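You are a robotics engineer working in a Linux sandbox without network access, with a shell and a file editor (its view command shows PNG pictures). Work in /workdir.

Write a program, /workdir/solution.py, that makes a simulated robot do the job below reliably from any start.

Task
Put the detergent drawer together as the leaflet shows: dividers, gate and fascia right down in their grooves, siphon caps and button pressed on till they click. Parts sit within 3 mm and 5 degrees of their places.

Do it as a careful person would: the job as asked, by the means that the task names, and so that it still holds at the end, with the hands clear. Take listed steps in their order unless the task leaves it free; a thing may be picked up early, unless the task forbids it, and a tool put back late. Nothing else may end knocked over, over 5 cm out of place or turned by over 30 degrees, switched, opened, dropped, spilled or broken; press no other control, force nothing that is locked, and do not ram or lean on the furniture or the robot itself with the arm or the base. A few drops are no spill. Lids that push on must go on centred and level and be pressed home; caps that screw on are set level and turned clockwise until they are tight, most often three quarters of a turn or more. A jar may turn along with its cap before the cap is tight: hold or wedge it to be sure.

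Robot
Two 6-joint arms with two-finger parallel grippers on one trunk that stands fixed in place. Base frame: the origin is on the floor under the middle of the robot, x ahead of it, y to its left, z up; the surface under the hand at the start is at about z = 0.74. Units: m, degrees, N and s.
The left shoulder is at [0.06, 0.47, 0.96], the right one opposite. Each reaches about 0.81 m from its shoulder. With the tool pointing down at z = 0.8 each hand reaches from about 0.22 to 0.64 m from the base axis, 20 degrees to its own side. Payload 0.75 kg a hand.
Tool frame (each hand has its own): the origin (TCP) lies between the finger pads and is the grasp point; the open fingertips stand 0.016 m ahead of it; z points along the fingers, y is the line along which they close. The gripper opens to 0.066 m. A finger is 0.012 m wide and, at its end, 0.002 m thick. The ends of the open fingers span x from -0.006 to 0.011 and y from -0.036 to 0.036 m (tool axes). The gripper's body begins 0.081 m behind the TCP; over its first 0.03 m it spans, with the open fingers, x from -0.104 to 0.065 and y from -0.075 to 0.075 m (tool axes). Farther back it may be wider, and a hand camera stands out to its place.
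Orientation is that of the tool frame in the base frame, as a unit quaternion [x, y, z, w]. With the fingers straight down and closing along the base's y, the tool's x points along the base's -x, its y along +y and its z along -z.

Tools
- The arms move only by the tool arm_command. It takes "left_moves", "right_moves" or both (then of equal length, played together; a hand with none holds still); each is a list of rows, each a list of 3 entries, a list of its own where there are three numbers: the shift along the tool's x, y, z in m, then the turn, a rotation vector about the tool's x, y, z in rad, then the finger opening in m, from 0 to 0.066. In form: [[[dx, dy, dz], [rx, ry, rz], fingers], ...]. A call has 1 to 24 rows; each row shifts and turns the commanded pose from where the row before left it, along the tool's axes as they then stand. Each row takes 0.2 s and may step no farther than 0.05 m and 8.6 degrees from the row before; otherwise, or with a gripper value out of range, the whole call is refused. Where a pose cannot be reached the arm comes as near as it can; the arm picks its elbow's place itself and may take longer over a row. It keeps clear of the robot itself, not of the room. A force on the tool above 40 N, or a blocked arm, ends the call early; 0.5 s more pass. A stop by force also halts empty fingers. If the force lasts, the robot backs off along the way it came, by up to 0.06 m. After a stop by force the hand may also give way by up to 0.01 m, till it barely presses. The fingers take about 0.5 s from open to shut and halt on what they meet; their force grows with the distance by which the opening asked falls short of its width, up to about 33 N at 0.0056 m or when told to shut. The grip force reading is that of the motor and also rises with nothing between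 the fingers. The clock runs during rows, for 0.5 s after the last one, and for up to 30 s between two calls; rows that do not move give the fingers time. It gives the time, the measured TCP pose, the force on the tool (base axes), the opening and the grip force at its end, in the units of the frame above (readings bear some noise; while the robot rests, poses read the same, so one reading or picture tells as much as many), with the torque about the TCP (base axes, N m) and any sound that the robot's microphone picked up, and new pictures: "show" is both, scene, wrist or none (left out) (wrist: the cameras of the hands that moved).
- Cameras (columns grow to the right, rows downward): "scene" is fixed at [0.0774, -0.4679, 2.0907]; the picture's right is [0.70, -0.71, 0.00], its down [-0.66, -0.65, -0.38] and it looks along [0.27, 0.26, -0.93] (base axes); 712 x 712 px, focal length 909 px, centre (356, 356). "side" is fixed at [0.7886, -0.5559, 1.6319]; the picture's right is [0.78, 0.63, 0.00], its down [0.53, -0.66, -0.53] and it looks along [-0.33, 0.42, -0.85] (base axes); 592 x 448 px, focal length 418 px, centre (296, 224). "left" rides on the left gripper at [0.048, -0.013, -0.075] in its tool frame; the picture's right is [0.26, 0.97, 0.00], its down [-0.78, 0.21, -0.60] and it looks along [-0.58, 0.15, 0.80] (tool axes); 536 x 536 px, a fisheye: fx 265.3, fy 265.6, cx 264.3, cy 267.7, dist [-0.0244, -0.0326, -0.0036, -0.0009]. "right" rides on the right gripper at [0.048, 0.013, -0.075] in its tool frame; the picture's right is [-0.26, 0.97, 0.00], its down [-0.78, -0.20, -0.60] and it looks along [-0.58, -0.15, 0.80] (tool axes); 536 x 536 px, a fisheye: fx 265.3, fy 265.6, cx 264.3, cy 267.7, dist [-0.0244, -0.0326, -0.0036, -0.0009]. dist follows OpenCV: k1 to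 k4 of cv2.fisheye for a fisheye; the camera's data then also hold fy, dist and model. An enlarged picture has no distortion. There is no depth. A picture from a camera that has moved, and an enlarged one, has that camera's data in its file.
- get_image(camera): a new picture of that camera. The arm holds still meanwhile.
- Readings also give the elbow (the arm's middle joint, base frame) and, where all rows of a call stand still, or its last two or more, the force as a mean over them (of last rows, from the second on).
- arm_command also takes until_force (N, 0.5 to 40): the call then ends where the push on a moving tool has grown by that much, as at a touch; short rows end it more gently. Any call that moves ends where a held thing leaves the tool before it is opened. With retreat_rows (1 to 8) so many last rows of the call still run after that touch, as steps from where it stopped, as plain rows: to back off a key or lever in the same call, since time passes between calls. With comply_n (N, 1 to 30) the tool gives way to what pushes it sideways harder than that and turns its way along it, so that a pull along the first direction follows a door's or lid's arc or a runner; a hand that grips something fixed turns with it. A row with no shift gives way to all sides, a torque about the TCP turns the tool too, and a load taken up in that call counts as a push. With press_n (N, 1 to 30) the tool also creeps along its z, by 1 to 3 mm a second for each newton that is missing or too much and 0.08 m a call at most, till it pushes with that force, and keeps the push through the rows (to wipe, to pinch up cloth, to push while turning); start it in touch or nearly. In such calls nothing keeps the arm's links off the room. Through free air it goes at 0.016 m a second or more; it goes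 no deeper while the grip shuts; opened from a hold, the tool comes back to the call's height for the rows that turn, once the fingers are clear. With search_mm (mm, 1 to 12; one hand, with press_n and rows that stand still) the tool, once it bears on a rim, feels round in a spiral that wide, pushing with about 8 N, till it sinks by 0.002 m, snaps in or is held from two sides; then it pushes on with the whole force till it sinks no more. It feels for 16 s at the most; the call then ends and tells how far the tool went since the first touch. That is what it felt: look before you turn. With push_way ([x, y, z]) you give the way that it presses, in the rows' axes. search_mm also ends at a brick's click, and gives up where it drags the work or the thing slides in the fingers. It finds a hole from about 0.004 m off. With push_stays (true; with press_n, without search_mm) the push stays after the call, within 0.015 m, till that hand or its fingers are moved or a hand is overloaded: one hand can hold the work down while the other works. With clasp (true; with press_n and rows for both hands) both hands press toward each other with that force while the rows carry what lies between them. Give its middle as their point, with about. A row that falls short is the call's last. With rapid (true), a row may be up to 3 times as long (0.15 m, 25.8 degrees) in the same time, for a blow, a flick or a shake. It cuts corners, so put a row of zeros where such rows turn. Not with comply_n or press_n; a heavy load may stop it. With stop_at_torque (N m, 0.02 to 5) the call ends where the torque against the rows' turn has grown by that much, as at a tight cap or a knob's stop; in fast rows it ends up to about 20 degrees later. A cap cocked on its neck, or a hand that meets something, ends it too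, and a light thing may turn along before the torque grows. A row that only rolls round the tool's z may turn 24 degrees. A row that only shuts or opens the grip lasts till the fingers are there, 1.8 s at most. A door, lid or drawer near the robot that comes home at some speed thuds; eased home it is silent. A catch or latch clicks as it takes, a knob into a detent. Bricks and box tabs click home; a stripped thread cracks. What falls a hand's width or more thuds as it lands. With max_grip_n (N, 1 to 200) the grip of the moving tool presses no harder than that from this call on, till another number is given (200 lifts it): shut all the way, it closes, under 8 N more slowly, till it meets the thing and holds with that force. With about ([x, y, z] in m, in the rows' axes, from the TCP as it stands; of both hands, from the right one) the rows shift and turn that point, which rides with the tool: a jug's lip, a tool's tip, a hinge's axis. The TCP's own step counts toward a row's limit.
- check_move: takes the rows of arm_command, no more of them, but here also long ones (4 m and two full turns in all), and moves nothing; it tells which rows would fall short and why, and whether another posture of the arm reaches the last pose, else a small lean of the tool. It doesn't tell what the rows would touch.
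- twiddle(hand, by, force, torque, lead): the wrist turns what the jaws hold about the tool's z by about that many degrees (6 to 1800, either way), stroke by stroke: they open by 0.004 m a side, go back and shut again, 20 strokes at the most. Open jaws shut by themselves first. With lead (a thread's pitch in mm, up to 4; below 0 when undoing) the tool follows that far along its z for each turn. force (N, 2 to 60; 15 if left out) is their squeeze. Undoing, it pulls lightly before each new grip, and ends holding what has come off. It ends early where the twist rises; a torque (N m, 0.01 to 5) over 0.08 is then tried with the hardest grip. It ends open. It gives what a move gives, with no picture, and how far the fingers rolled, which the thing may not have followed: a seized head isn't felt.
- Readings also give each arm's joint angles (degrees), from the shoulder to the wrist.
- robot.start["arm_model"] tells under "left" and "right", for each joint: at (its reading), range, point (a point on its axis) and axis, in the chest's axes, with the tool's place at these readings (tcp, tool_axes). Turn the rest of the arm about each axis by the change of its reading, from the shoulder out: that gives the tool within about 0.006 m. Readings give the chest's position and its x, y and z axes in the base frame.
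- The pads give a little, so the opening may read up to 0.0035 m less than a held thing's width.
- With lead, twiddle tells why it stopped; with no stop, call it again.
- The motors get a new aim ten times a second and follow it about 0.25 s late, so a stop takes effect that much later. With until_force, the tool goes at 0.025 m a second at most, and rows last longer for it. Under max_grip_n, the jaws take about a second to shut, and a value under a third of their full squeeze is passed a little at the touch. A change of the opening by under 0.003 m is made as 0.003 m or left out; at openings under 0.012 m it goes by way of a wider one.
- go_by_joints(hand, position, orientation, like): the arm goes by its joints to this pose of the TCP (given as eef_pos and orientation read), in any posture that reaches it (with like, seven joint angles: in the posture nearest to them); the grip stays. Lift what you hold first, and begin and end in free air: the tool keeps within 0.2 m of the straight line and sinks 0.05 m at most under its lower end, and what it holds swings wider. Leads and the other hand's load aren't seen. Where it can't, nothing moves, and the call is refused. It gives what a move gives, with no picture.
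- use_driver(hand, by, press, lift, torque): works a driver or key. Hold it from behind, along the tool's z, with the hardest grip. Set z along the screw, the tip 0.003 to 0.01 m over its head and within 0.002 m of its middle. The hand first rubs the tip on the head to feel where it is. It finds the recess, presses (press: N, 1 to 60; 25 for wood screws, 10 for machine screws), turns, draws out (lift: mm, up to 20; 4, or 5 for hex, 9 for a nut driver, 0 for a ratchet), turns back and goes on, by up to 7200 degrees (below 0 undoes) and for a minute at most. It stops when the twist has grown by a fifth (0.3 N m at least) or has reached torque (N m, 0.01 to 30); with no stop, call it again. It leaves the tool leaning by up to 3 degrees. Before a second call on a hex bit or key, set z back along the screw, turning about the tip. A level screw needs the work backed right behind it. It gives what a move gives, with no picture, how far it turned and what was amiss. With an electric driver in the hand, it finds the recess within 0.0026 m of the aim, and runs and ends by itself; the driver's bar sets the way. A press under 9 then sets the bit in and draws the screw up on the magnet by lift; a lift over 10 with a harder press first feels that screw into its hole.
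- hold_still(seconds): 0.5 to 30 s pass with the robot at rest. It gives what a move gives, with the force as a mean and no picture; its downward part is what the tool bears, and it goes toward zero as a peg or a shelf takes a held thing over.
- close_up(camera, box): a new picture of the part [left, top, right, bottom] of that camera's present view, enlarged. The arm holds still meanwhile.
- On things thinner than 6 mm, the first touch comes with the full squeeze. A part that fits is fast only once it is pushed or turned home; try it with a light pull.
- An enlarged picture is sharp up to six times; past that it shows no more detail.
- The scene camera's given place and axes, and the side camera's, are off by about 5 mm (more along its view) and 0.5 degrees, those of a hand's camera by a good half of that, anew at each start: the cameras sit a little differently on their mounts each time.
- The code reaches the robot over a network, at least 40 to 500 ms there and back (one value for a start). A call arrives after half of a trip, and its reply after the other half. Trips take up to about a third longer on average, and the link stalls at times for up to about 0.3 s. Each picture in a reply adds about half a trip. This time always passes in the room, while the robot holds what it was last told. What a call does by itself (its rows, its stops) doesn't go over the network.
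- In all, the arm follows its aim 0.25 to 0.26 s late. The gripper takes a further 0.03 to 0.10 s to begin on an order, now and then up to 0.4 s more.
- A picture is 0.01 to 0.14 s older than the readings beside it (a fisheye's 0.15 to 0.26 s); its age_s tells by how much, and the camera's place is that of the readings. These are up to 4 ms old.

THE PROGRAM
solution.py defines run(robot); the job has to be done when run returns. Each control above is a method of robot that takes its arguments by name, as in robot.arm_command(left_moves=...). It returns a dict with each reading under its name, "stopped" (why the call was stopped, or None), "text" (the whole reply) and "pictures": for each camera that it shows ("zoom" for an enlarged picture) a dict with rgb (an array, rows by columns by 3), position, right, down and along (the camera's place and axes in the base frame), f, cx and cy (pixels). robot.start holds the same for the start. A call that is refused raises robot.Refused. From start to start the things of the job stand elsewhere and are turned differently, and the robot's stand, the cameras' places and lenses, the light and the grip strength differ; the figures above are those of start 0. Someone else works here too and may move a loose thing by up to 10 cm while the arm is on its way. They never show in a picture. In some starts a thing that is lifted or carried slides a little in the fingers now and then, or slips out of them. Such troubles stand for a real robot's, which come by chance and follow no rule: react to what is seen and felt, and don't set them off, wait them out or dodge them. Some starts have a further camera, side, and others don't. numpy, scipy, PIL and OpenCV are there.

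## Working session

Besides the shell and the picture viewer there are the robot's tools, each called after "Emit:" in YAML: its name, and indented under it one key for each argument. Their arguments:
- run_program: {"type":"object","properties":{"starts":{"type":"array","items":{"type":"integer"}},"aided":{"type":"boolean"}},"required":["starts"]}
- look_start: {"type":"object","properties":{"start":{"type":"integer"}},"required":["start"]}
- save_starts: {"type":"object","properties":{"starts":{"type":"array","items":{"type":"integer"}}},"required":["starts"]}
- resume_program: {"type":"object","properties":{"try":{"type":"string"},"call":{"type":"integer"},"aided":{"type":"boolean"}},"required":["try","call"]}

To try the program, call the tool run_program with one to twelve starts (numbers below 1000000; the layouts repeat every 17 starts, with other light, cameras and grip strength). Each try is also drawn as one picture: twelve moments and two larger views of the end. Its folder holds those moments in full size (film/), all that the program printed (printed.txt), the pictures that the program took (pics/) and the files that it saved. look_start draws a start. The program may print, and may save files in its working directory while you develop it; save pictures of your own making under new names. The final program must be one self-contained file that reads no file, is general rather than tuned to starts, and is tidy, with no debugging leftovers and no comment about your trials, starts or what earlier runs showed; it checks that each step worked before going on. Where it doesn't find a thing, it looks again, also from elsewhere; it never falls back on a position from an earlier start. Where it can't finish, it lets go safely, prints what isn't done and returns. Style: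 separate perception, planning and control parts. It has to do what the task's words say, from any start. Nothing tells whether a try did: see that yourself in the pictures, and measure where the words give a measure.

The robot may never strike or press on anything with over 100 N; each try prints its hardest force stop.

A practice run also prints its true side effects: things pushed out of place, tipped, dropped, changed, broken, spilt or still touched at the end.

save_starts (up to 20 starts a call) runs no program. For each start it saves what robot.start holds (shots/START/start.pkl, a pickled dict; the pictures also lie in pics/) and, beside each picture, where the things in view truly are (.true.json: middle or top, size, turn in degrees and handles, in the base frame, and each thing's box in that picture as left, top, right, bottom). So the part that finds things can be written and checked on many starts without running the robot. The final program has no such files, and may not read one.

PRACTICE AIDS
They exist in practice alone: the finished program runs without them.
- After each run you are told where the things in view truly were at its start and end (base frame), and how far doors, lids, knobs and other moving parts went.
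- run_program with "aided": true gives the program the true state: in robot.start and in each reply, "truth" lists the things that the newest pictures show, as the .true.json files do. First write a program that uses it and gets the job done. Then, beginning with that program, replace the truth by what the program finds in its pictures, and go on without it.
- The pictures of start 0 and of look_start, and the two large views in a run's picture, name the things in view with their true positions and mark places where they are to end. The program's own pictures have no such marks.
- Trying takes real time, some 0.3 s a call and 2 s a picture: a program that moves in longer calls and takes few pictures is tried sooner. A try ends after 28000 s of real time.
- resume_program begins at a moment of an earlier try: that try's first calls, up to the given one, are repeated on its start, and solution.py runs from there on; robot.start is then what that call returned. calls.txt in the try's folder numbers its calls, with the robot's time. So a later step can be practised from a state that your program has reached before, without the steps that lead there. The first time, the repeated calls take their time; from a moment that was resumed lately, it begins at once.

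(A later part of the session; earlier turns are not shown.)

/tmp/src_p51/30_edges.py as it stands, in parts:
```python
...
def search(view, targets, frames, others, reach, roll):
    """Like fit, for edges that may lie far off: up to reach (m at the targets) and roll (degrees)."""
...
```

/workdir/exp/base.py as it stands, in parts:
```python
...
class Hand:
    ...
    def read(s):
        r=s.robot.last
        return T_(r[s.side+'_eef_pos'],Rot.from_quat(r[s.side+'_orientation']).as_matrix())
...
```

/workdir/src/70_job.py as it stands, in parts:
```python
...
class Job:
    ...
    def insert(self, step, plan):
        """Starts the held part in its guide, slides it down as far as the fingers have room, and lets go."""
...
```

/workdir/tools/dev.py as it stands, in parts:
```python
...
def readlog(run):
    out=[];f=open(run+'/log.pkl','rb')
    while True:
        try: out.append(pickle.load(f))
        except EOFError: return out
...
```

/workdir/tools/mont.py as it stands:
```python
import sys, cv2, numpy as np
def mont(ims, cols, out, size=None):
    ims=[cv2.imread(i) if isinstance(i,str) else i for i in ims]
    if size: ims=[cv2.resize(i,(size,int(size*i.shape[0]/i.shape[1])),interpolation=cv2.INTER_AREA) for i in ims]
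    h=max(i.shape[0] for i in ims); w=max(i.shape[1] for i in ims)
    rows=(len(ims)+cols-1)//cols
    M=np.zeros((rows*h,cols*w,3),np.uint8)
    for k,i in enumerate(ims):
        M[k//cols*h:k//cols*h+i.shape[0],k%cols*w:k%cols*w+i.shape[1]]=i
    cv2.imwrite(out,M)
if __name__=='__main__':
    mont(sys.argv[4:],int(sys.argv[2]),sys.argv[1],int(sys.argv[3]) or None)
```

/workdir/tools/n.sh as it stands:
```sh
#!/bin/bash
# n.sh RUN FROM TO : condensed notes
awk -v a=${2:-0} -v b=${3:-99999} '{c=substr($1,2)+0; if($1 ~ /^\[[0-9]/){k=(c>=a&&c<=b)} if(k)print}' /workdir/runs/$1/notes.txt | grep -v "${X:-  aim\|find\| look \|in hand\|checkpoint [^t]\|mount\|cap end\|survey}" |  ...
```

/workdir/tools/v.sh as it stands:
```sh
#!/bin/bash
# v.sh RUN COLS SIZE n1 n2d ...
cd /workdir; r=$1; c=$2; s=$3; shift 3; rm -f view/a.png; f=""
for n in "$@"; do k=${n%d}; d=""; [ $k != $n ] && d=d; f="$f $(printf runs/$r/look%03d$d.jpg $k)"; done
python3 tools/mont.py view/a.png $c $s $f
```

View /workdir/view/a.png

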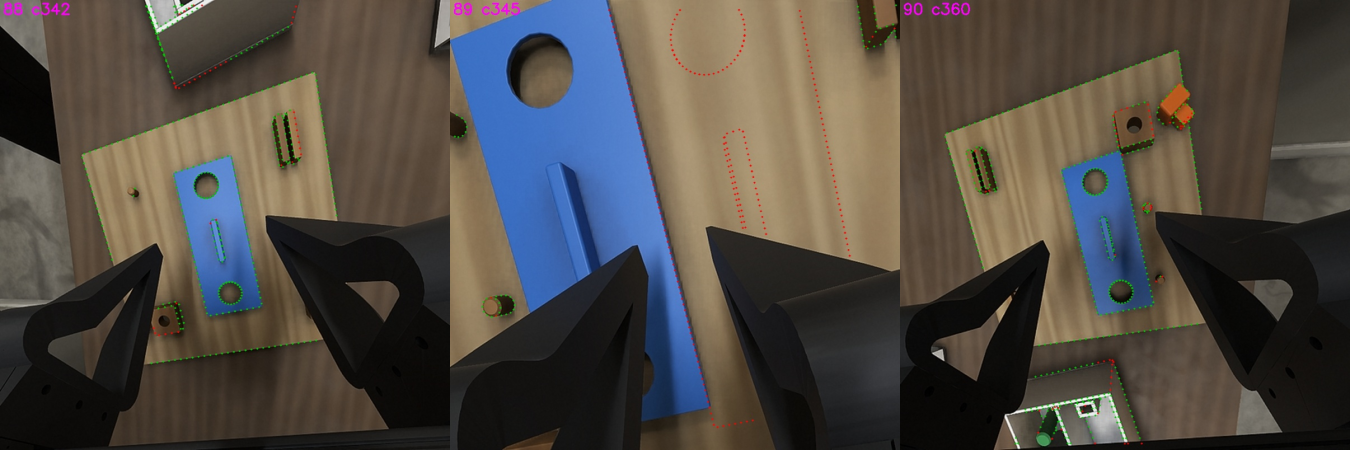

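```bash
cd /workdir && X='  aim\|checkpoint [^t]\|mount\|find\|hangs\|faces\|lengthw\|cap end' W=150 tools/n.sh 064_start178 222 330
```

```text
[222 445s] look 59 [ 0.24 -0.03 0.19 0.06 -0.16 -0.15] drawe:0.71 divid:0.77 gate:0.39 cap:0.17 long :0.48 short:0.51 short:0.39
[222 445s] off seat cap 0.17 [-0.04 -0.15 0.81] 0.825
[222 445s] next cap -3.8 -3.7 best -3.7
[227 463s] look 60 [-0.01 0.19 1.34 -0.02 0.14 0.07] drawe:0.65 sipho:0.75 cover:0.80 cap:0.75 butto:0.49
[228 463s] look 61 [ 0.04 0.61 -0.26 0.31 0.06 0.04] sipho:0.67 cover:0.76 cap:0.75
[231 467s] look 62 [-1.27 1.61 0.07 0.38 0.33 0.18] sipho:0.76 cover:0.72 cap:0.78 butto:0.52
[234 470s] look 63 [-0.3 0.2 -0.07 0.22 0.39 0.17] sipho:0.76 cover:0.73 cap:0.74 butto:0.57
[234 470s] take cap right -3.77 lean 33.0 [ 8.13 -0. 36.92] 0.016 0.013
[238 478s] look 64 [ 1.41 -0.52 -0.85 0.3 -0.2 0.24] sipho:0.81 cap:0.78
[240 480s] look 65 [ 0.39 -0.11 0.02 0.06 -0.16 0.01] sipho:0.83 cover:0.12 cap:0.77
[243 486s] gripped [-0.79 -0.3 0.22] 0.014
[249 491s] in hand [0. 0. 0. 0. 0. 0.]
[249 491s] look 66 [-0.18 0.82 -0.02 0.32 0.49 0.28] sipho:0.76 cover:0.61 cap:0.68
[253 502s] in hand [0. 0. 0. 0. 0. 0.]
[253 502s] look 67 [ 0.42 -0.09 1.03 0.08 -0.28 -0.14] drawe:0.65 divid:0.60 gate:0.31 cap:0.71 cap:0.63 fasci:0.67 long :0.60 short:0.52 short:0.79
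[253 502s] rel [-1.85 0.28 32.5 -1.85 0.28 32.5 ] 2.6
[253 502s] try 1 [0. 0. 0.] False
[256 506s] look 68 [ 0.33 -0.36 0.12 0.18 0.07 -0.06] drawe:0.50 divid:0.37 gate:0.30 cap:0.67 cap:0.47 fasci:0.63 long :0.44 short:0.74
[256 506s] rel [-1.14 -1.45 7.78 -1.14 -1.45 7.78] 2.1
[260 512s] look 69 [-0.35 0.24 -0.3 -0.23 -0.08 0.12] drawe:0.60 gate:0.36 cap:0.65 cap:0.57 fasci:0.70 long :0.52 short:0.70
[260 512s] rel [-0.05 1.51 2.78 -0.05 1.51 2.78] 2.2
[263 515s] look 70 [ 0.19 0.05 -0. -0.06 -0.06 0.05] drawe:0.59 gate:0.37 cap:0.73 cap:0.53 fasci:0.77 long :0.50 short:0.69
[263 515s] rel [-0.42 -0.44 2.56 -0.42 -0.44 2.56] 0.6
[266 518s] in hand [0. 0. 0. 0. 0. 0.]
[266 518s] look 71 [-0.06 0.03 -0.05 -0. -0.04 -0.05] drawe:0.57 gate:0.43 cap:0.71 cap:0.47 fasci:0.74 long :0.47 short:0.70
[266 518s] rel [-2.32 -1.54 -0.27 -2.32 -1.54 -0.27] 3.3
[269 521s] look 72 [ 0.16 -0.04 0.12 0.04 -0.08 0.04] drawe:0.58 gate:0.42 cap:0.70 cap:0.45 fasci:0.75 long :0.47 short:0.72
[269 521s] rel [-3.96 -2.29 -0.29 -3.96 -2.29 -0.29] 5.7
[277 540s] look 73 [-3.21 1.25 1.75 -0.58 -0.21 0.06] drawe:0.78 sipho:0.77 cover:0.70 cap:0.37 cap:0.65 long :0.69 short:0.64 short:0.70
[279 540s] in hand [0. 0. 0. 0. 0. 0.]
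[279 540s] look 74 [-0.82 -0.64 1.07 0.18 -0.14 -0.37] drawe:0.67 divid:0.62 gate:0.33 cap:0.71 cap:0.58 fasci:0.57 long :0.62 short:0.52 short:0.78
[280 540s] look 75 [ 0.47 -1.72 -2.22 -0.12 -0.28 -0.14] drawe:0.67 cap:0.71 cap:0.58 long :0.62 short:0.52 short:0.78
[280 540s] watched [-0.05 0.19 0.11 0.2 1.49 -0.29] [ 31. 23. 19. 16. 12. 9. 8. 5. 3. 0. -4. -12.]
[280 540s] rel [-0.41 2. 31.66 -0.41 2. 31.66] 2.9
[280 540s] try 2 [0. 0. 0.] True
[283 547s] look 76 [ 1.12 0.34 0.41 -0.15 -0.06 0.15] drawe:0.62 gate:0.32 cap:0.65 cap:0.46 fasci:0.51 long :0.56 short:0.70
[284 547s] look 77 [ 0.34 -0.05 -0.13 -0.07 0. 0.1 ] drawe:0.62 cap:0.65 cap:0.46 long :0.56 short:0.38 short:0.70
[284 547s] watched [-0.03 -0.02 -1.02 -0.27 1.55 0.45] [ 39. 36. 29. 25. 24. 20. 18. 16. 14. 6. 3. -11.]
[284 547s] rel [ 0.55 -0.15 7.83 0.55 -0.15 7.83] 0.8
[287 551s] look 78 [ 0.77 0.03 0.47 -0.05 -0.08 0.08] drawe:0.52 gate:0.39 cap:0.70 cap:0.44 fasci:0.66 long :0.42 short:0.65
[288 551s] look 79 [ 0.57 -0.01 0.36 -0.06 -0.06 0.06] drawe:0.52 cap:0.70 cap:0.44 long :0.42 short:0.15 short:0.65
[288 551s] watched [ 0.61 0.19 -1.05 0.18 -1.25 -0.27] [28. 23. 22. 18. 16. 15. 14. 12. 11. 8. 5. -9.]
[288 551s] rel [ 0.09 -0.33 1.17 0.09 -0.33 1.17] 0.5
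[291 555s] in hand [0. 0. 0. 0. 0. 0.]
[291 555s] look 80 [-0.05 0.03 -0.11 -0.01 -0.1 -0.01] drawe:0.59 gate:0.44 cap:0.71 cap:0.45 fasci:0.66 long :0.46 short:0.70
[292 555s] look 81 [ 0.14 0.05 -0.03 -0.07 -0.12 0.07] drawe:0.59 cap:0.71 cap:0.45 long :0.46 short:0.38 short:0.70
[292 555s] watched [ 0.05 0.07 -0.05 0.07 0.73 -0.13] [27. 23. 21. 18. 15. 13. 11. 10. 7. 6. 4. -8.]
[292 555s] rel [-2.76 -1.41 -0.19 -2.76 -1.41 -0.19] 3.9
[295 560s] look 82 [ 0.16 0.01 0.04 -0.01 0.1 0.02] drawe:0.58 gate:0.42 cap:0.71 cap:0.46 fasci:0.67 long :0.49 short:0.70
[296 560s] look 83 [-0.02 0.06 -0.19 -0. 0.03 0.01] drawe:0.58 cap:0.71 cap:0.46 long :0.49 short:0.31 short:0.70
[296 560s] watched [ 0.07 -0.03 -0.06 -0.13 0.92 0.26] [28. 23. 20. 17. 15. 12. 11. 8. 7. 5. 4. -9.]
[296 560s] rel [-4.18 -2.01 -0.23 -4.18 -2.01 -0.23] 6.0
[303 571s] in hand [0. 0. 0. 0. 0. 0.]
[303 571s] look 84 [-0.2 -0.08 0.4 -0.02 -0.07 -0.01] drawe:0.67 divid:0.59 gate:0.33 cap:0.70 cap:0.59 fasci:0.59 long :0.60 short:0.49 short:0.79
[304 571s] look 85 [-0.04 0.42 -0.69 0.15 0.25 -0.1 ] drawe:0.67 cap:0.70 cap:0.59 long :0.60 short:0.49 short:0.79
[304 571s] watched [-0.17 0.04 0.35 -0.02 2.36 0.01] [ 32. 22. 17. 16. 10. 8. 8. 7. 4. 2. -4. -12.]
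[304 571s] rel [-0.41 -0.12 30.7 -0.41 -0.12 30.7 ] 2.3
[304 571s] try 3 [0. 0. 0.] True
[307 577s] look 86 [ 0.14 -0.07 0.06 -0.02 -0.01 0.02] drawe:0.62 gate:0.32 cap:0.66 cap:0.47 fasci:0.55 long :0.56 short:0.71
[308 577s] look 87 [ 0.03 0.19 0.44 -0.04 -0.07 0.07] drawe:0.62 cap:0.66 cap:0.47 long :0.56 short:0.34 short:0.71
[308 577s] watched [ 0.96 0.1 -1.14 -0.3 0.11 0.08] [ 37. 33. 31. 28. 24. 20. 18. 16. 13. 6. 4. -13.]
[308 577s] rel [-0.52 -2.13 8.46 -0.52 -2.13 8.46] 0.6
[313 586s] look 88 [ 0.17 0.01 0.1 -0.07 -0.07 0.03] drawe:0.61 gate:0.35 cap:0.74 cap:0.51 fasci:0.55 long :0.55 short:0.68
[314 586s] look 89 [ 0.28 -0.15 -0.05 -0.11 -0.13 0.06] drawe:0.61 cap:0.74 cap:0.51 long :0.55 short:0.34 short:0.68
[314 586s] watched [ 0.15 0.08 -0.32 -0.07 -0.31 -0.23] [ 35. 30. 27. 24. 21. 20. 19. 16. 13. 8. 5. -11.]
[314 586s] rel [-0.78 -2.01 3.32 -0.78 -2.01 3.32] 0.8
[317 590s] in hand [0. 0. 0. 0. 0. 0.]
[317 590s] look 90 [-0.14 -0.11 -0.03 0.02 -0.04 -0.02] drawe:0.57 gate:0.43 cap:0.73 cap:0.41 fasci:0.58 long :0.49 short:0.68
[318 590s] look 91 [ 0.13 -0.04 0.12 0.04 -0.01 0. ] drawe:0.57 cap:0.73 cap:0.41 long :0.49 short:0.37 short:0.68
[318 590s] watched [ 0.04 0.03 -0.05 -0.1 0.78 -0.06] [32. 26. 25. 19. 17. 16. 13. 12. 10. 9. 7. -8.]
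[318 590s] rel [-3.15 -3.48 -0.22 -3.15 -3.48 -0.22] 4.2
[321 595s] look 92 [ 0.06 0.04 -0.06 -0.04 0.01 0.05] drawe:0.58 gate:0.45 cap:0.73 cap:0.49 fasci:0.60 long :0.50 short:0.69
[322 595s] look 93 [ 0.03 -0.01 0.02 -0.03 -0.04 0.03] drawe:0.58 cap:0.73 cap:0.49 long :0.50 short:0.27 short:0.69
[322 595s] watched [ 0.18 0.08 -0.33 -0.1 0.1 -0.16] [31. 26. 23. 20. 17. 16. 15. 12. 10. 8. 6. -8.]
[322 595s] rel [-4.77 -4.43 -0.26 -4.77 -4.43 -0.26] 6.5
[329 606s] in hand [0. 0. 0. 0. 0. 0.]
[329 606s] look 94 [-0.01 -0.01 0.05 0.03 0.03 0.02] drawe:0.68 divid:0.62 gate:0.30 cap:0.71 cap:0.61 fasci:0.54 long :0.59 short:0.55 short:0.78
[330 606s] look 95 [ 0.03 0.15 -0.43 0.12 0.19 -0.12] drawe:0.68 cap:0.71 cap:0.61 long :0.59 short:0.55 short:0.78
[330 606s] watched [-0.09 0.07 0.14 -0.11 1.71 -0.09] [ 31. 26. 18. 16. 14. 9. 8. 7. 4. 0. -4. -12.]
[330 606s] rel [ 0.02 2.9 30.81 0.02 2.9 30.81] 1.7
[330 606s] try 4 [0. 0. 0.] True
```

```bash
cd /workdir && grep "cap end\|TROUBLE\|take\|set down\|slide to\|next\|try \|down 0" runs/064_start178/notes.txt | awk '{c=substr($1,2)+0; if(c>=171&&c<=565)print}' | cut -c1-120; tools/v.sh 064_start178 3 450 60 61 62 63 64 66; sed -n 441,470p src/45_survey.py
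```

```text
[171 351s] next cap -3.3 -3.3 best -3.3
[180 373s] cap end 40 0.9 0.59 0.47 0.77 0.79
[180 373s] take cap right -3.31 lean 37.0 [ 7.02 -0.   37.92] 0.016 0.013000000000000001
[198 405s] try 1 [0. 0. 0.] False
[207 416s] down 0.006140841805804875
[222 445s] next cap -3.8 -3.7 best -3.7
[234 470s] take cap right -3.77 lean 33.0 [ 8.13 -0.   36.92] 0.016 0.013000000000000001
[253 502s] try 1 [0. 0. 0.] False
[280 540s] try 2 [0. 0. 0.] True
[304 571s] try 3 [0. 0. 0.] True
[330 606s] try 4 [0. 0. 0.] True
[356 640s] try 5 [0. 0. 0.] True
[382 675s] try 6 [0. 0. 0.] True
[408 711s] try 7 [0. 0. 0.] True
[432 742s] try 8 [0. 0. 0.] True
[457 783s] TROUBLE the cap does not enter its guide
[470 799s] next cap None -inf best -inf
[470 799s] set down at [ 0.6  -0.3   0.74] [0. 0. 1.]
[480 843s] next cap -1.3 -1.2 best -1.2
[484 858s] cap end 40 0.12 0.9 0.51 0.55 -0.54
[485 858s] cap end 0 0.13 0.91 0.58 0.9 1.44
[485 858s] next cap None -inf best -inf
[490 878s] cap end 0 0.16 0.98 0.7 1.0 2.44
[490 878s] take cap right -6.95 lean 45.0 [-8.45 -4.88  5.2 ] 0.016 0.013000000000000001
[501 895s] set down at [ 0.56 -0.33  0.75] [-0.87 -0.5   0.  ]
[511 914s] next cap -5.7 -5.6 best -5.5
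[515 923s] take cap right -7.46 lean 32.0 [ 9.86 -0.   37.92] 0.016 0.007
[535 960s] try 9 [0. 0. 0.] True
[547 976s] down 0.008760367151375181
[565 1017s] next cover -2.5 -2.5 best -2.0
def evenness(view, T, height):
    """The darkest of a cap's end face as a share of its brightest; None if the view hides it."""
    scale = view.f / norm(apply(T, Z * height * MM) - view.frame.world()[:3, 3])
    shifts = np.array(box(*[np.linspace(-1.5, 1.5, 13)] * 2, (0,)))[:, None, :2] * MM * scale
    face = np.array(lathe([(radius, height) for radius in (1.5, 3, 4, 4.6, 5.2, 5.8)])) * MM
    pixels = view.project(apply(T, face)) + shifts
    colours = view.sample(pixels)
    green = tone_match(np.full(len(colours), TONE["green"]), colours[:, -24:]).mean(1) > 0.75
    green &= view.contains(pixels).all(1)
    dark, bright = np.percentile(colours[..., 1] + 1, (8, 92), axis=1)
    return (dark / bright)[green].max() if green.sum() > 20 else None


def tell_ends(view, cap, outcome):
    """Weighs which end of a loose cap is the open one, if the view shows the face of either."""
    T, eye = cap.pose(), view.frame.world()[:3, 3]
    holed, whole = (0.58, 0.82) if cap.lies() else (0.25, 0.55)
    evidence = 0.0
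    for height, outward in ((0, -1), (40, 1)):
        sight = eye - apply(T, Z * height * MM)
        facing = outward * unit(sight) @ T[:3, 2]
        weight = ramp(facing, 0.3, 0.5) * ramp(facing * view.f / norm(sight) * MM, 0, 2) ** 2
        outlined = outcome.score(cap, lambda edges: edges.outline * (np.abs(edges.points[:, 2] - height * MM) < 0.002)
                                 * (norm(edges.points[:, :2], axis=1) > 0.006))
        ratio = evenness(view, T, height) if weight > 0.5 * cap.certainty and outlined > 0.3 else None
        if ratio is not None:
            evidence += outward * (2 * ramp(ratio, holed, whole) - 1) * weight
            note("cap end", height, round(ratio, 2), round(facing, 2), round(outlined, 2), round(weight, 2), round(cap.certainty + evidence, 2))  #DEV
    cap.weigh_reversal(evidence, END_FOR_END)
```

View /workdir/view/a.png

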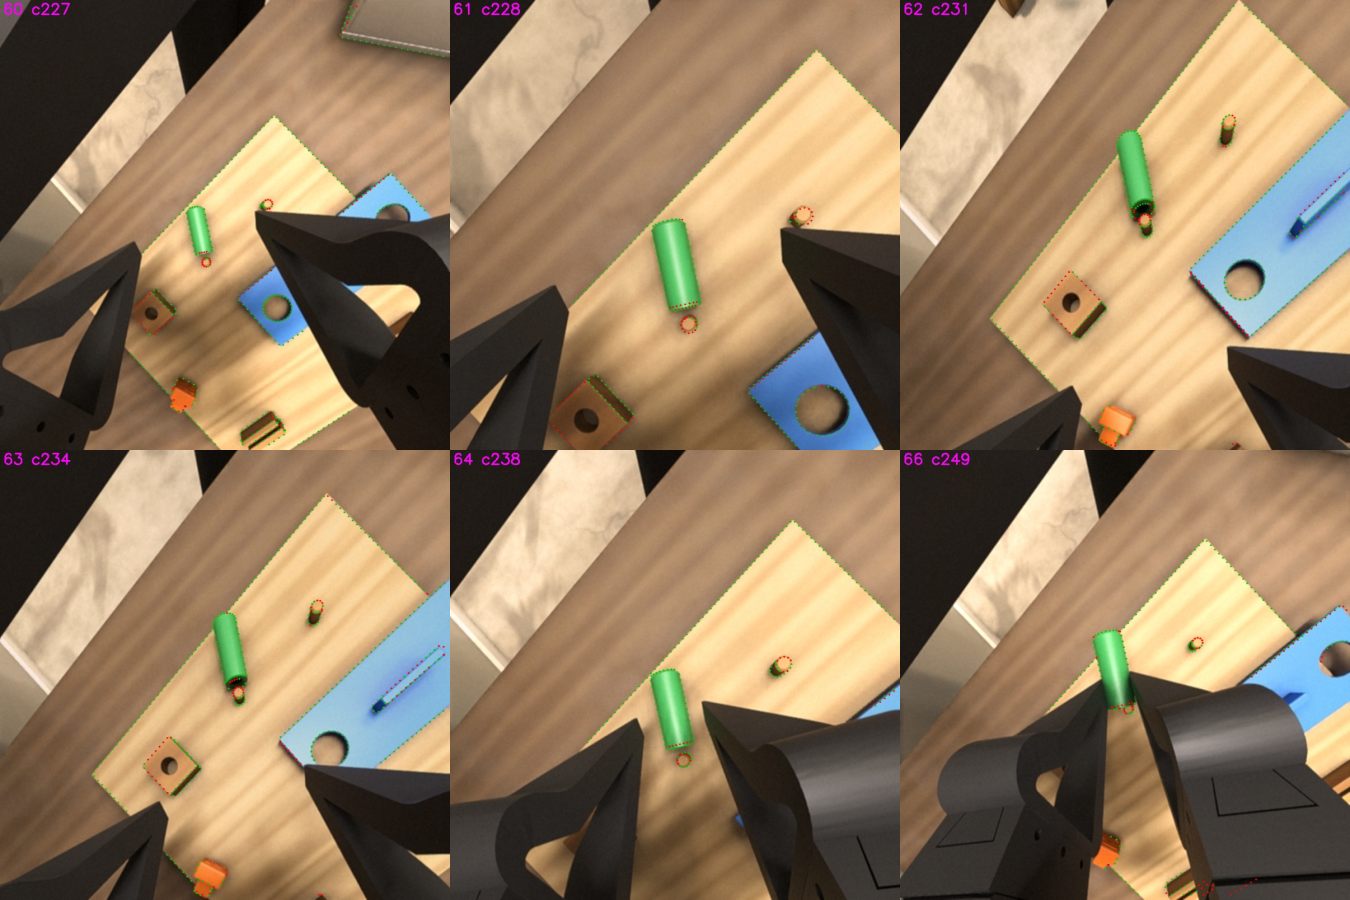

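```bash
cd /workdir && X='  aim\|checkpoint [^t]\|mount\|find\|hangs\|faces\|lengthw\|cap end\|in hand' W=130 tools/n.sh 064_start179 389 470 | grep -v " look "; grep "TROUBLE\|take\|set down\|slide to\|next\|try \|down 0" runs/064_start179/notes.txt | awk '{c=substr($1,2)+0; if(c>=470&&c<=690)print}' | cut -c1-120; grep " look " runs/064_start179/notes.txt | awk '{c=substr($1,2)+0; if(c>=389&&c<=450)print}' | cut -c1-150
```

```text
[389 790s] off seat cover 0.74 [-0.2 0.51 0.12] 0.643
[389 790s] next button -6.3 -5.8 best -5.8
[393 800s] take button right -7.87 lean 34.0 [-16.96 0. 25.09] 0.022 0.008
[401 826s] gripped [ 0.17 -0.53 -0.25] 0.021
[411 841s] rel [-3.61 3.56 32.65 -3.61 3.56 32.65] 5.2
[411 841s] try 1 [0. 0. 0.] False
[414 846s] rel [-0.51 -0.01 8.83 -0.51 -0.01 8.83] 0.7
[418 852s] rel [-0.72 -0.09 2.67 -0.72 -0.09 2.67] 1.0
[421 854s] rel [ 7.09 0.85 -4.42 7.09 0.85 -4.42] 10.1
[432 875s] watched [ 0.3 0.19 -0.39 0.57 -1.8 -0.13] [ 21. 16. 12. 8. 5. -1. -3. -8. -11. -12. -15. -18.]
[432 875s] rel [-6.54 0.08 30.75 -6.54 0.08 30.75] 9.3
[432 875s] try 2 [0. 0. 0.] True
[436 882s] watched [ 0.16 0. -0.2 -0.13 -0.59 -0.07] [ 26. 22. 16. 14. 8. -1. -4. -14. -17. -19. -20. -23.]
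[436 882s] rel [ 0.57 -0.22 7.64 0.57 -0.22 7.64] 0.8
[441 890s] watched [ 0.08 0.01 -0.09 0.03 -0.45 -0.01] [ 15. 10. 8. 4. 2. -5. -9. -12. -14. -19. -21. -23.]
[441 890s] rel [-0.38 0.42 1.93 -0.38 0.42 1.93] 0.6
[445 894s] watched [ 0.15 0.08 -0.29 0.16 0.63 -0.02] [ 19. 16. 5. 0. -3. -7. -10. -13. -16. -18. -22. -42.]
[445 894s] rel [ 7.32 0.76 -4.03 7.32 0.76 -4.03] 10.5
[453 907s] watched [ 0.05 -0.01 0.11 -0.06 -1.6 -0.24] [ 20. 16. 12. 9. 7. 1. -1. -9. -11. -12. -18. -20.]
[453 907s] rel [-8.46 -0.95 29.79 -8.46 -0.95 29.79] 9.6
[453 907s] try 3 [0. 0. 0.] True
[457 912s] watched [ 0.12 0.01 -0.15 -0.09 -0.55 -0.08] [ 22. 19. 14. 11. 6. -1. -5. -14. -18. -19. -21. -23.]
[457 912s] rel [-0.48 0.8 8.94 -0.48 0.8 8.94] 1.8
[462 920s] watched [ 0.17 0.03 -0.23 0.03 -0.6 0.02] [ 24. 19. 12. 10. 3. -1. -8. -14. -15. -19. -21. -24.]
[462 920s] rel [-2.08 0.11 3. -2.08 0.11 3. ] 0.5
[466 924s] watched [-2.74 0.14 2.99 0.51 20.74 -0.23] [ 2. -3. -5. -6. -9. -11. -12. -14. -16. -20. -23. -26.]
[466 924s] rel [5.92 3.73 0.14 5.92 3.73 0.14] 10.9
[470 928s] watched [-0.1 -0.04 0.29 -0.09 -0.56 -0.08] [ 7. -1. -3. -4. -6. -7. -15. -17. -18. -22. -26. -28.]
[470 928s] rel [5.61 4.37 0. 5.61 4.37 0. ] 10.5
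[478 940s] try 4 [0. 0. 0.] True
[498 967s] try 5 [0. 0. 0.] True
[525 1004s] try 6 [0. 0. 0.] True
[545 1031s] try 7 [0. 0. 0.] True
[569 1060s] try 8 [0. 0. 0.] True
[596 1098s] TROUBLE the button does not enter its guide
[609 1116s] next button None -inf best -inf
[609 1116s] set down at [ 0.42 -0.24  0.76] [-1.  0.  0.]
[619 1149s] next button -4.4 -4.4 best -2.9
[623 1157s] take button right -5.97 lean 37.0 [-9.01  0.   30.44] 0.022 0.007
[646 1203s] try 9 [0. 0. 0.] True
[665 1230s] down 0.0025
[682 1270s] next fascia -1.4 -1.4 best -1.4
[686 1283s] take fascia left -1.47 lean 23.0 [-6.    6.03 69.24] 0.012 0.013000000000000001
[389 790s] look 99 [ 0.24  0.18  0.33 -0.02  0.07 -0.02] drawe:0.70 long :0.51 gate:0.53 sipho:0.41 divid:0.67 cover:0.74
[392 800s] look 100 [-0.42 -0.21 -0.    0.04 -0.13 -0.12] drawe:0.54 sipho:0.75 butto:0.50
[393 800s] look 101 [ 0.14  0.57 -0.83  0.23  0.26  0.15] sipho:0.64 butto:0.67
[396 811s] look 102 [-1.01  0.08 -0.28  0.3   1.05  0.47] sipho:0.79 butto:0.64
[398 820s] look 103 [ 0.38  0.2  -0.04  0.69  0.43  0.41] sipho:0.75 butto:0.45
[407 831s] look 104 [-0.53  1.29 -0.5   0.76  0.44  0.48] sipho:0.78 butto:0.57
[411 841s] look 105 [-0.04  0.65  1.22  0.33  0.01 -0.25] drawe:0.59 long :0.41 gate:0.68 divid:0.78 cover:0.75 butto:0.49 fasci:0.15
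[414 846s] look 106 [-0.22 -0.05  0.1  -0.    0.05  0.  ] drawe:0.56 long :0.33 divid:0.41 cover:0.72 butto:0.45
[418 852s] look 107 [ 0.11 -0.11  0.16  0.05 -0.   -0.29] drawe:0.47 long :0.22 sipho:0.89 cover:0.71 butto:0.40
[421 854s] look 108 [-0.2  -0.1  -0.32 -0.21  0.09 -0.05] drawe:0.47 sipho:0.87 cover:0.51 butto:0.54
[429 875s] look 109 [-1.01 -0.96 -3.28 -0.17 -0.41  0.56] drawe:0.73 long :0.60 gate:0.42 sipho:0.63 divid:0.10 cover:0.70
[431 875s] look 110 [-0.21 -0.8  -0.16  0.09 -0.37  0.02] drawe:0.55 long :0.38 gate:0.67 divid:0.72 cover:0.76 butto:0.52 fasci:0.34
[432 875s] look 111 [-0.79  0.77  2.11  0.37 -0.21 -0.2 ] drawe:0.55 cover:0.76 butto:0.52
[435 882s] look 112 [ 0.33 -0.3   1.55 -0.12  0.04 -0.06] drawe:0.56 long :0.34 sipho:0.88 cover:0.73 butto:0.47
[436 882s] look 113 [-0.38  0.36 -1.21  0.21  0.   -0.05] drawe:0.56 cover:0.73 butto:0.47
[440 890s] look 114 [-0.04 -0.12  0.45 -0.08  0.08  0.08] drawe:0.48 long :0.23 sipho:0.88 cover:0.75 butto:0.31
[441 890s] look 115 [-0.09  0.47 -0.14  0.05 -0.05  0.03] drawe:0.48 cover:0.75 butto:0.31
[444 894s] look 116 [-0.21 -0.05  0.22  0.04 -0.06 -0.07] drawe:0.46 sipho:0.88 cover:0.54 butto:0.51
[445 894s] look 117 [-3.23  0.54 -3.73 -0.16 -0.41  0.07] drawe:0.46 cover:0.54 butto:0.51
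```

```bash
cd /workdir && tools/v.sh 064_start179 4 400 107 107d 108 108d; X='checkpoint [^t]\|mount\|find\|hangs\|faces\|lengthw\|cap end' W=130 tools/n.sh 064_start179 411 422; python3 - <<'E'
import sys;sys.path.insert(0,'/workdir/tools')
from dev import *
L=readlog('/workdir/runs/064_start179')
for i in (412,415,416,419,422):
    n,kw,r,_=L[i]
    if n=='arm_command':
        rows=kw['right_moves'];print(i,len(rows),'sum',np.sum([x[0] for x in rows],0)*1000,np.degrees(np.sum([x[1] for x in rows],0)),'pos',np.array(r['right_eef_pos'])*1000,r['right_joint angles'],r['right_wrist_force'])
        if i==419: print(np.array([x[0]+x[1] for x in rows])*1000)
E
```

```text
[411 841s] in hand [0. 0. 0. 0. 0. 0.]
[411 841s] look 105 [-0.04 0.65 1.22 0.33 0.01 -0.25] drawe:0.59 long :0.41 gate:0.68 divid:0.78 cover:0.75 butto:0.49 fasci:0.15
[411 841s] rel [-3.61 3.56 32.65 -3.61 3.56 32.65] 5.2
[411 841s] try 1 [0. 0. 0.] False
[412 846s] aim [-0.02 -0.32 0.16 0.1 0. -0.39] [-4.4 -1.8 2.1]
[414 846s] look 106 [-0.22 -0.05 0.1 -0. 0.05 0. ] drawe:0.56 long :0.33 divid:0.41 cover:0.72 butto:0.45
[414 846s] rel [-0.51 -0.01 8.83 -0.51 -0.01 8.83] 0.7
[415 850s] aim [-1.63 0.18 -0.68 0.02 0.31 0.31] [-2.6 -1.1 2.7]
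[416 852s] aim [ 0.2 -0.3 0.12 -0.27 0.03 -0.12] [-3.3 -1.7 2.4]
[418 852s] look 107 [ 0.11 -0.11 0.16 0.05 -0. -0.29] drawe:0.47 long :0.22 sipho:0.89 cover:0.71 butto:0.40
[418 852s] rel [-0.72 -0.09 2.67 -0.72 -0.09 2.67] 1.0
[421 854s] in hand [0. 0. 0. 0. 0. 0.]
[421 854s] look 108 [-0.2 -0.1 -0.32 -0.21 0.09 -0.05] drawe:0.47 sipho:0.87 cover:0.51 butto:0.54
[421 854s] rel [ 7.09 0.85 -4.42 7.09 0.85 -4.42] 10.1
412 7 sum [25.5  0.8 10.7] [-0.71   0.063  0.596] pos [ 416.1 -140.2  816.6] [22.4, 41.3, 0.0, 97.0, 70.2, 64.1, -132.3] [-4.4, -1.8, 2.1]
415 7 sum [6.6 0.6 1.8] [ 1.083 -1.816  0.115] pos [ 417.5 -141.7  811. ] [21.8, 42.2, 0.0, 98.1, 73.5, 63.9, -135.8] [-2.6, -1.1, 2.7]
416 7 sum [0.2 0.5 0.2] [-0.166 -0.052  0.052] pos [ 415.9 -141.3  810.1] [21.8, 42.5, 0.0, 98.0, 73.5, 64.4, -136.0] [-3.3, -1.7, 2.4]
419 4 sum [6.7 0.2 3.9] [0. 0. 0.] pos [ 416.  -141.8  802.3] [21.8, 43.6, 0.0, 97.8, 73.9, 64.2, -137.0] [-3.6, -2.4, 2.9]
[[1.7 0.  1.  0.  0.  0. ]
 [1.6 0.1 0.9 0.  0.  0. ]
 [1.7 0.  1.  0.  0.  0. ]
 [1.7 0.1 1.  0.  0.  0. ]]
422 7 sum [-18.5   0.2 -10.9] [-0.218 -0.212 -0.653] pos [ 414.5 -142.   816. ] [21.8, 41.7, 0.0, 98.2, 72.7, 65.0, -135.1] [0.0, 0.4, -2.1]
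```

View /workdir/view/a.png

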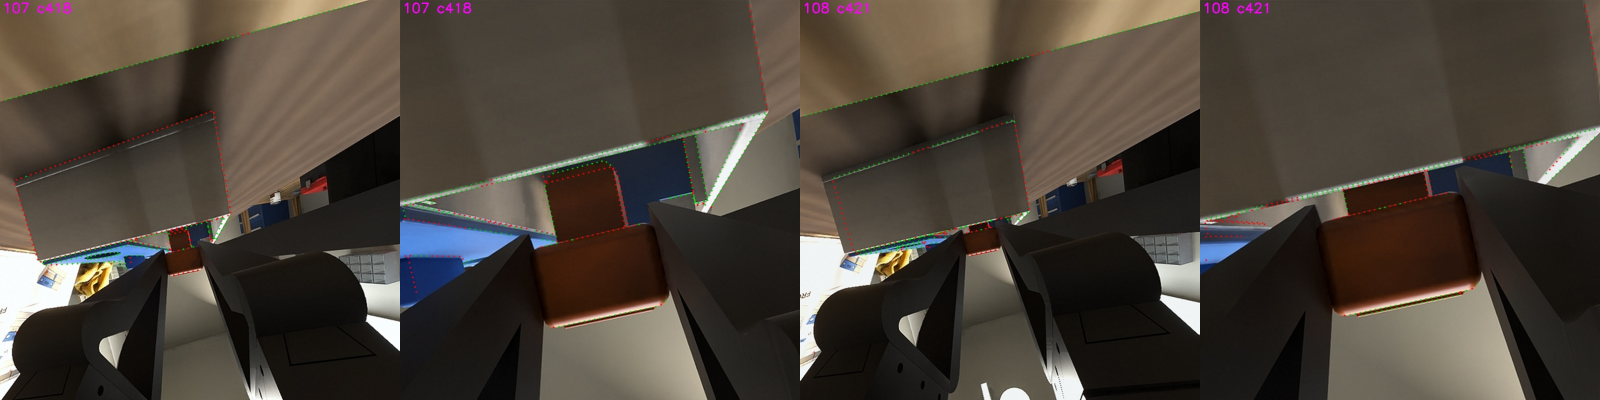

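```bash
cd /workdir && grep "lengthw" runs/064_start179/notes.txt | awk '{c=substr($1,2)+0; if(c>=411&&c<=470)print}'; sed -n 229,247p src/47_world.py; cat > exp/elev1.py <<'E'
import sys,glob,re;sys.path.insert(0,'tools')
from dev import *
rows=[]
for run in sorted(glob.glob('runs/0[4-6]*_start*')):
    try: L=open(run+'/notes.txt').read().splitlines()
    except: continue
    cur=None;last=None
    for l in L:
        m=re.search(r'\] look (\d+)',l)
        if m and (last is None or True): 
            if not (cur and cur['watched']): last=int(m.group(1))
        if 'checkpoint hover' in l: cur=dict(run=run[5:],n=0,el=None,watched=False,ok=False);rows.append(cur)
        m=re.search(r'\] try (\d+) .* (True|False)',l)
        if m and cur:
            cur['n']+=1
            if cur['el'] is None:
                for k in (last,last-1):
                    d=pickle.load(open(run+'/look%03d.pkl'%k,'rb'));t=[t for t in d['things'] if t[2]]
                    if t and np.linalg.norm(d['tool'][:3,3]-t[0][1][:3,3])<0.09:
                        v=d['camera'][:3,3]-t[0][1][:3,3];cur['el']=round(np.degrees(np.arcsin(v[2]/np.linalg.norm(v))));cur['name']=t[0][0];cur['lean']=round(np.degrees(np.arccos(-d['tool'][2,2])));break
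        if 'checkpoint released' in l and cur: cur['ok']=True;cur=None
        if 'TROUBLE' in l: cur=None
import collections
for name in ('long divider','short divider','gate','cap','cover','button','fascia'):
    rs=[r for r in rows if r.get('name')==name]
    print(name)
    for lo,hi in ((0,15),(15,25),(25,35),(35,45),(45,55),(55,65),(65,75),(75,91)):
        q=[r for r in rs if lo<=r['el']<hi]
        if q: print('  ',lo,hi,len(q),dict(sorted(collections.Counter(r['n'] for r in q).items())),'fail',[r['run'] for r in q if not r['ok']])
E
python3 exp/elev1.py
```

```text
    def _try_lengthwise(self, view, thing, others):
        """A long thing's long edges fit wherever it is along its length: tries it at several places.

        The long divider, which only its ribs tell from its reverse, is also tried end for end.
        """
        bodies = [part for part in self.with_parts(thing) if part in others]
        T, tried = thing.frame.T, []
        span, turns, tilt = (15, (0,), 0.05) if thing.name == "drawer" else (30, (0, 180), 0.5)
        for turn, shift in itertools.product(turns, range(-span, span + 1, 3)):
            thing.frame.T = T @ pose(shift * MM * X, rot(Z, turn))
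            thing.loosen(2, tilt, 0.1, 0.5)
            outcome = fit([view], bodies, [thing.frame], others, 0.002, 0.002)
            merit = sum(map(outcome.merit, bodies))
            if len(turns) > 1:
                merit += outcome.merit(thing, lambda edges: np.abs(edges.along[:, 0]) < 0.5)
            tried.append((merit - 0.1 * abs(shift), thing.frame.T) if shift or turn else (merit + 2, T))
        thing.frame.T = max(tried, key=lambda rival: rival[0])[1]
        if (np.array(gap(T, thing.frame.T)) > (0.001, 90)).any(): note("lengthwise", thing.name, (difference(T, thing.frame.T) / MM_DEG)[[0, 5]], np.array([m for m, _ in tried]).round())  #DEV

long divider
   25 35 3 {1: 3} fail ['055_start147']
   45 55 10 {1: 9, 2: 1} fail []
   55 65 11 {1: 11} fail []
   65 75 24 {1: 22, 2: 2} fail []
   75 91 38 {1: 34, 2: 1, 4: 1, 8: 2} fail ['047_start127', '048_start127']
short divider
   25 35 2 {1: 2} fail []
   35 45 9 {1: 9} fail []
   45 55 19 {1: 17, 2: 2} fail []
   55 65 8 {1: 8} fail []
   65 75 45 {1: 42, 2: 3} fail []
   75 91 87 {1: 82, 2: 4, 3: 1} fail []
gate
   25 35 2 {1: 2} fail []
   35 45 5 {1: 5} fail []
   45 55 5 {1: 4, 2: 1} fail []
   55 65 15 {1: 15} fail []
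   65 75 25 {1: 18, 2: 7} fail ['051_start3']
   75 91 32 {1: 28, 2: 3, 3: 1} fail []
cap
   0 15 1 {1: 1} fail []
   15 25 83 {1: 80, 2: 2, 8: 1} fail ['064_start178']
   25 35 39 {1: 39} fail ['063_start168']
   35 45 11 {1: 11} fail []
   45 55 3 {1: 3} fail []
   75 91 7 {1: 7} fail []
cover
   65 75 1 {1: 1} fail []
   75 91 69 {1: 66, 2: 3} fail []
button
   0 15 13 {1: 11, 2: 1, 8: 1} fail ['064_start179']
   15 25 47 {1: 43, 2: 4} fail []
   25 35 12 {1: 10, 2: 1, 8: 1} fail ['053_start137']
fascia
   35 45 1 {1: 1} fail []
   45 55 8 {1: 8} fail []
   65 75 17 {1: 16, 7: 1} fail ['046_start0']
   75 91 56 {1: 47, 2: 8, 8: 1} fail ['046_start0']
```

```bash
cd /workdir; ls; cat tools/mk.sh; cat tools/final.py; wc -l src/*; ls runs | tail -20
```

```text
exp
pics
runs
shots
solution.py
src
start0
tools
view
#!/bin/bash
# dev build: src + experiment
cd /workdir; for f in src/*.py $1; do cat $f; echo; echo; done > solution.py; python3 -c "import ast;ast.parse(open('solution.py').read())"
"""builds the clean program: final.py [out]"""
import glob,re,sys,ast,os
parts=[]
for f in sorted(glob.glob('/workdir/src/*.py')):
    text=''.join(l for l in open(f) if not l.rstrip().endswith('#DEV')).strip('\n')
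    if text: parts.append(text)
parts.append('def run(robot):\n    Job(robot).run()')
s='\n\n\n'.join(parts)+'\n'
s=s.replace('backdrop = fit(','fit(').replace('carry_on','assemble')
assert not re.search(r'\b(note|show|checkpoint|_dev)\(|DEV',s)
ast.parse(s)
open(sys.argv[1] if len(sys.argv)>1 else '/workdir/solution.py','w').write(s)
print(len(s.splitlines()),'lines;',sum(len(l)>120 for l in s.splitlines()),'over 120')
    10 src/00_head.py
    50 src/05_dev.py
   139 src/10_geometry.py
    72 src/20_kinematics.py
   184 src/25_shapes.py
   123 src/27_gripper.py
   410 src/30_edges.py
    64 src/35_calibration.py
   107 src/40_cameras.py
   564 src/45_survey.py
   305 src/47_world.py
   259 src/50_planning.py
   502 src/55_stations.py
   162 src/60_arm.py
   502 src/70_job.py
  3453 total
062_start163
062_start164
062_start165
062_start166
063_start167
063_start168
063_start169
063_start170
063_start171
063_start172
063_start173
063_start174
064_start173
064_start175
064_start176
064_start177
064_start178
064_start179
064_start180
064_start181
```

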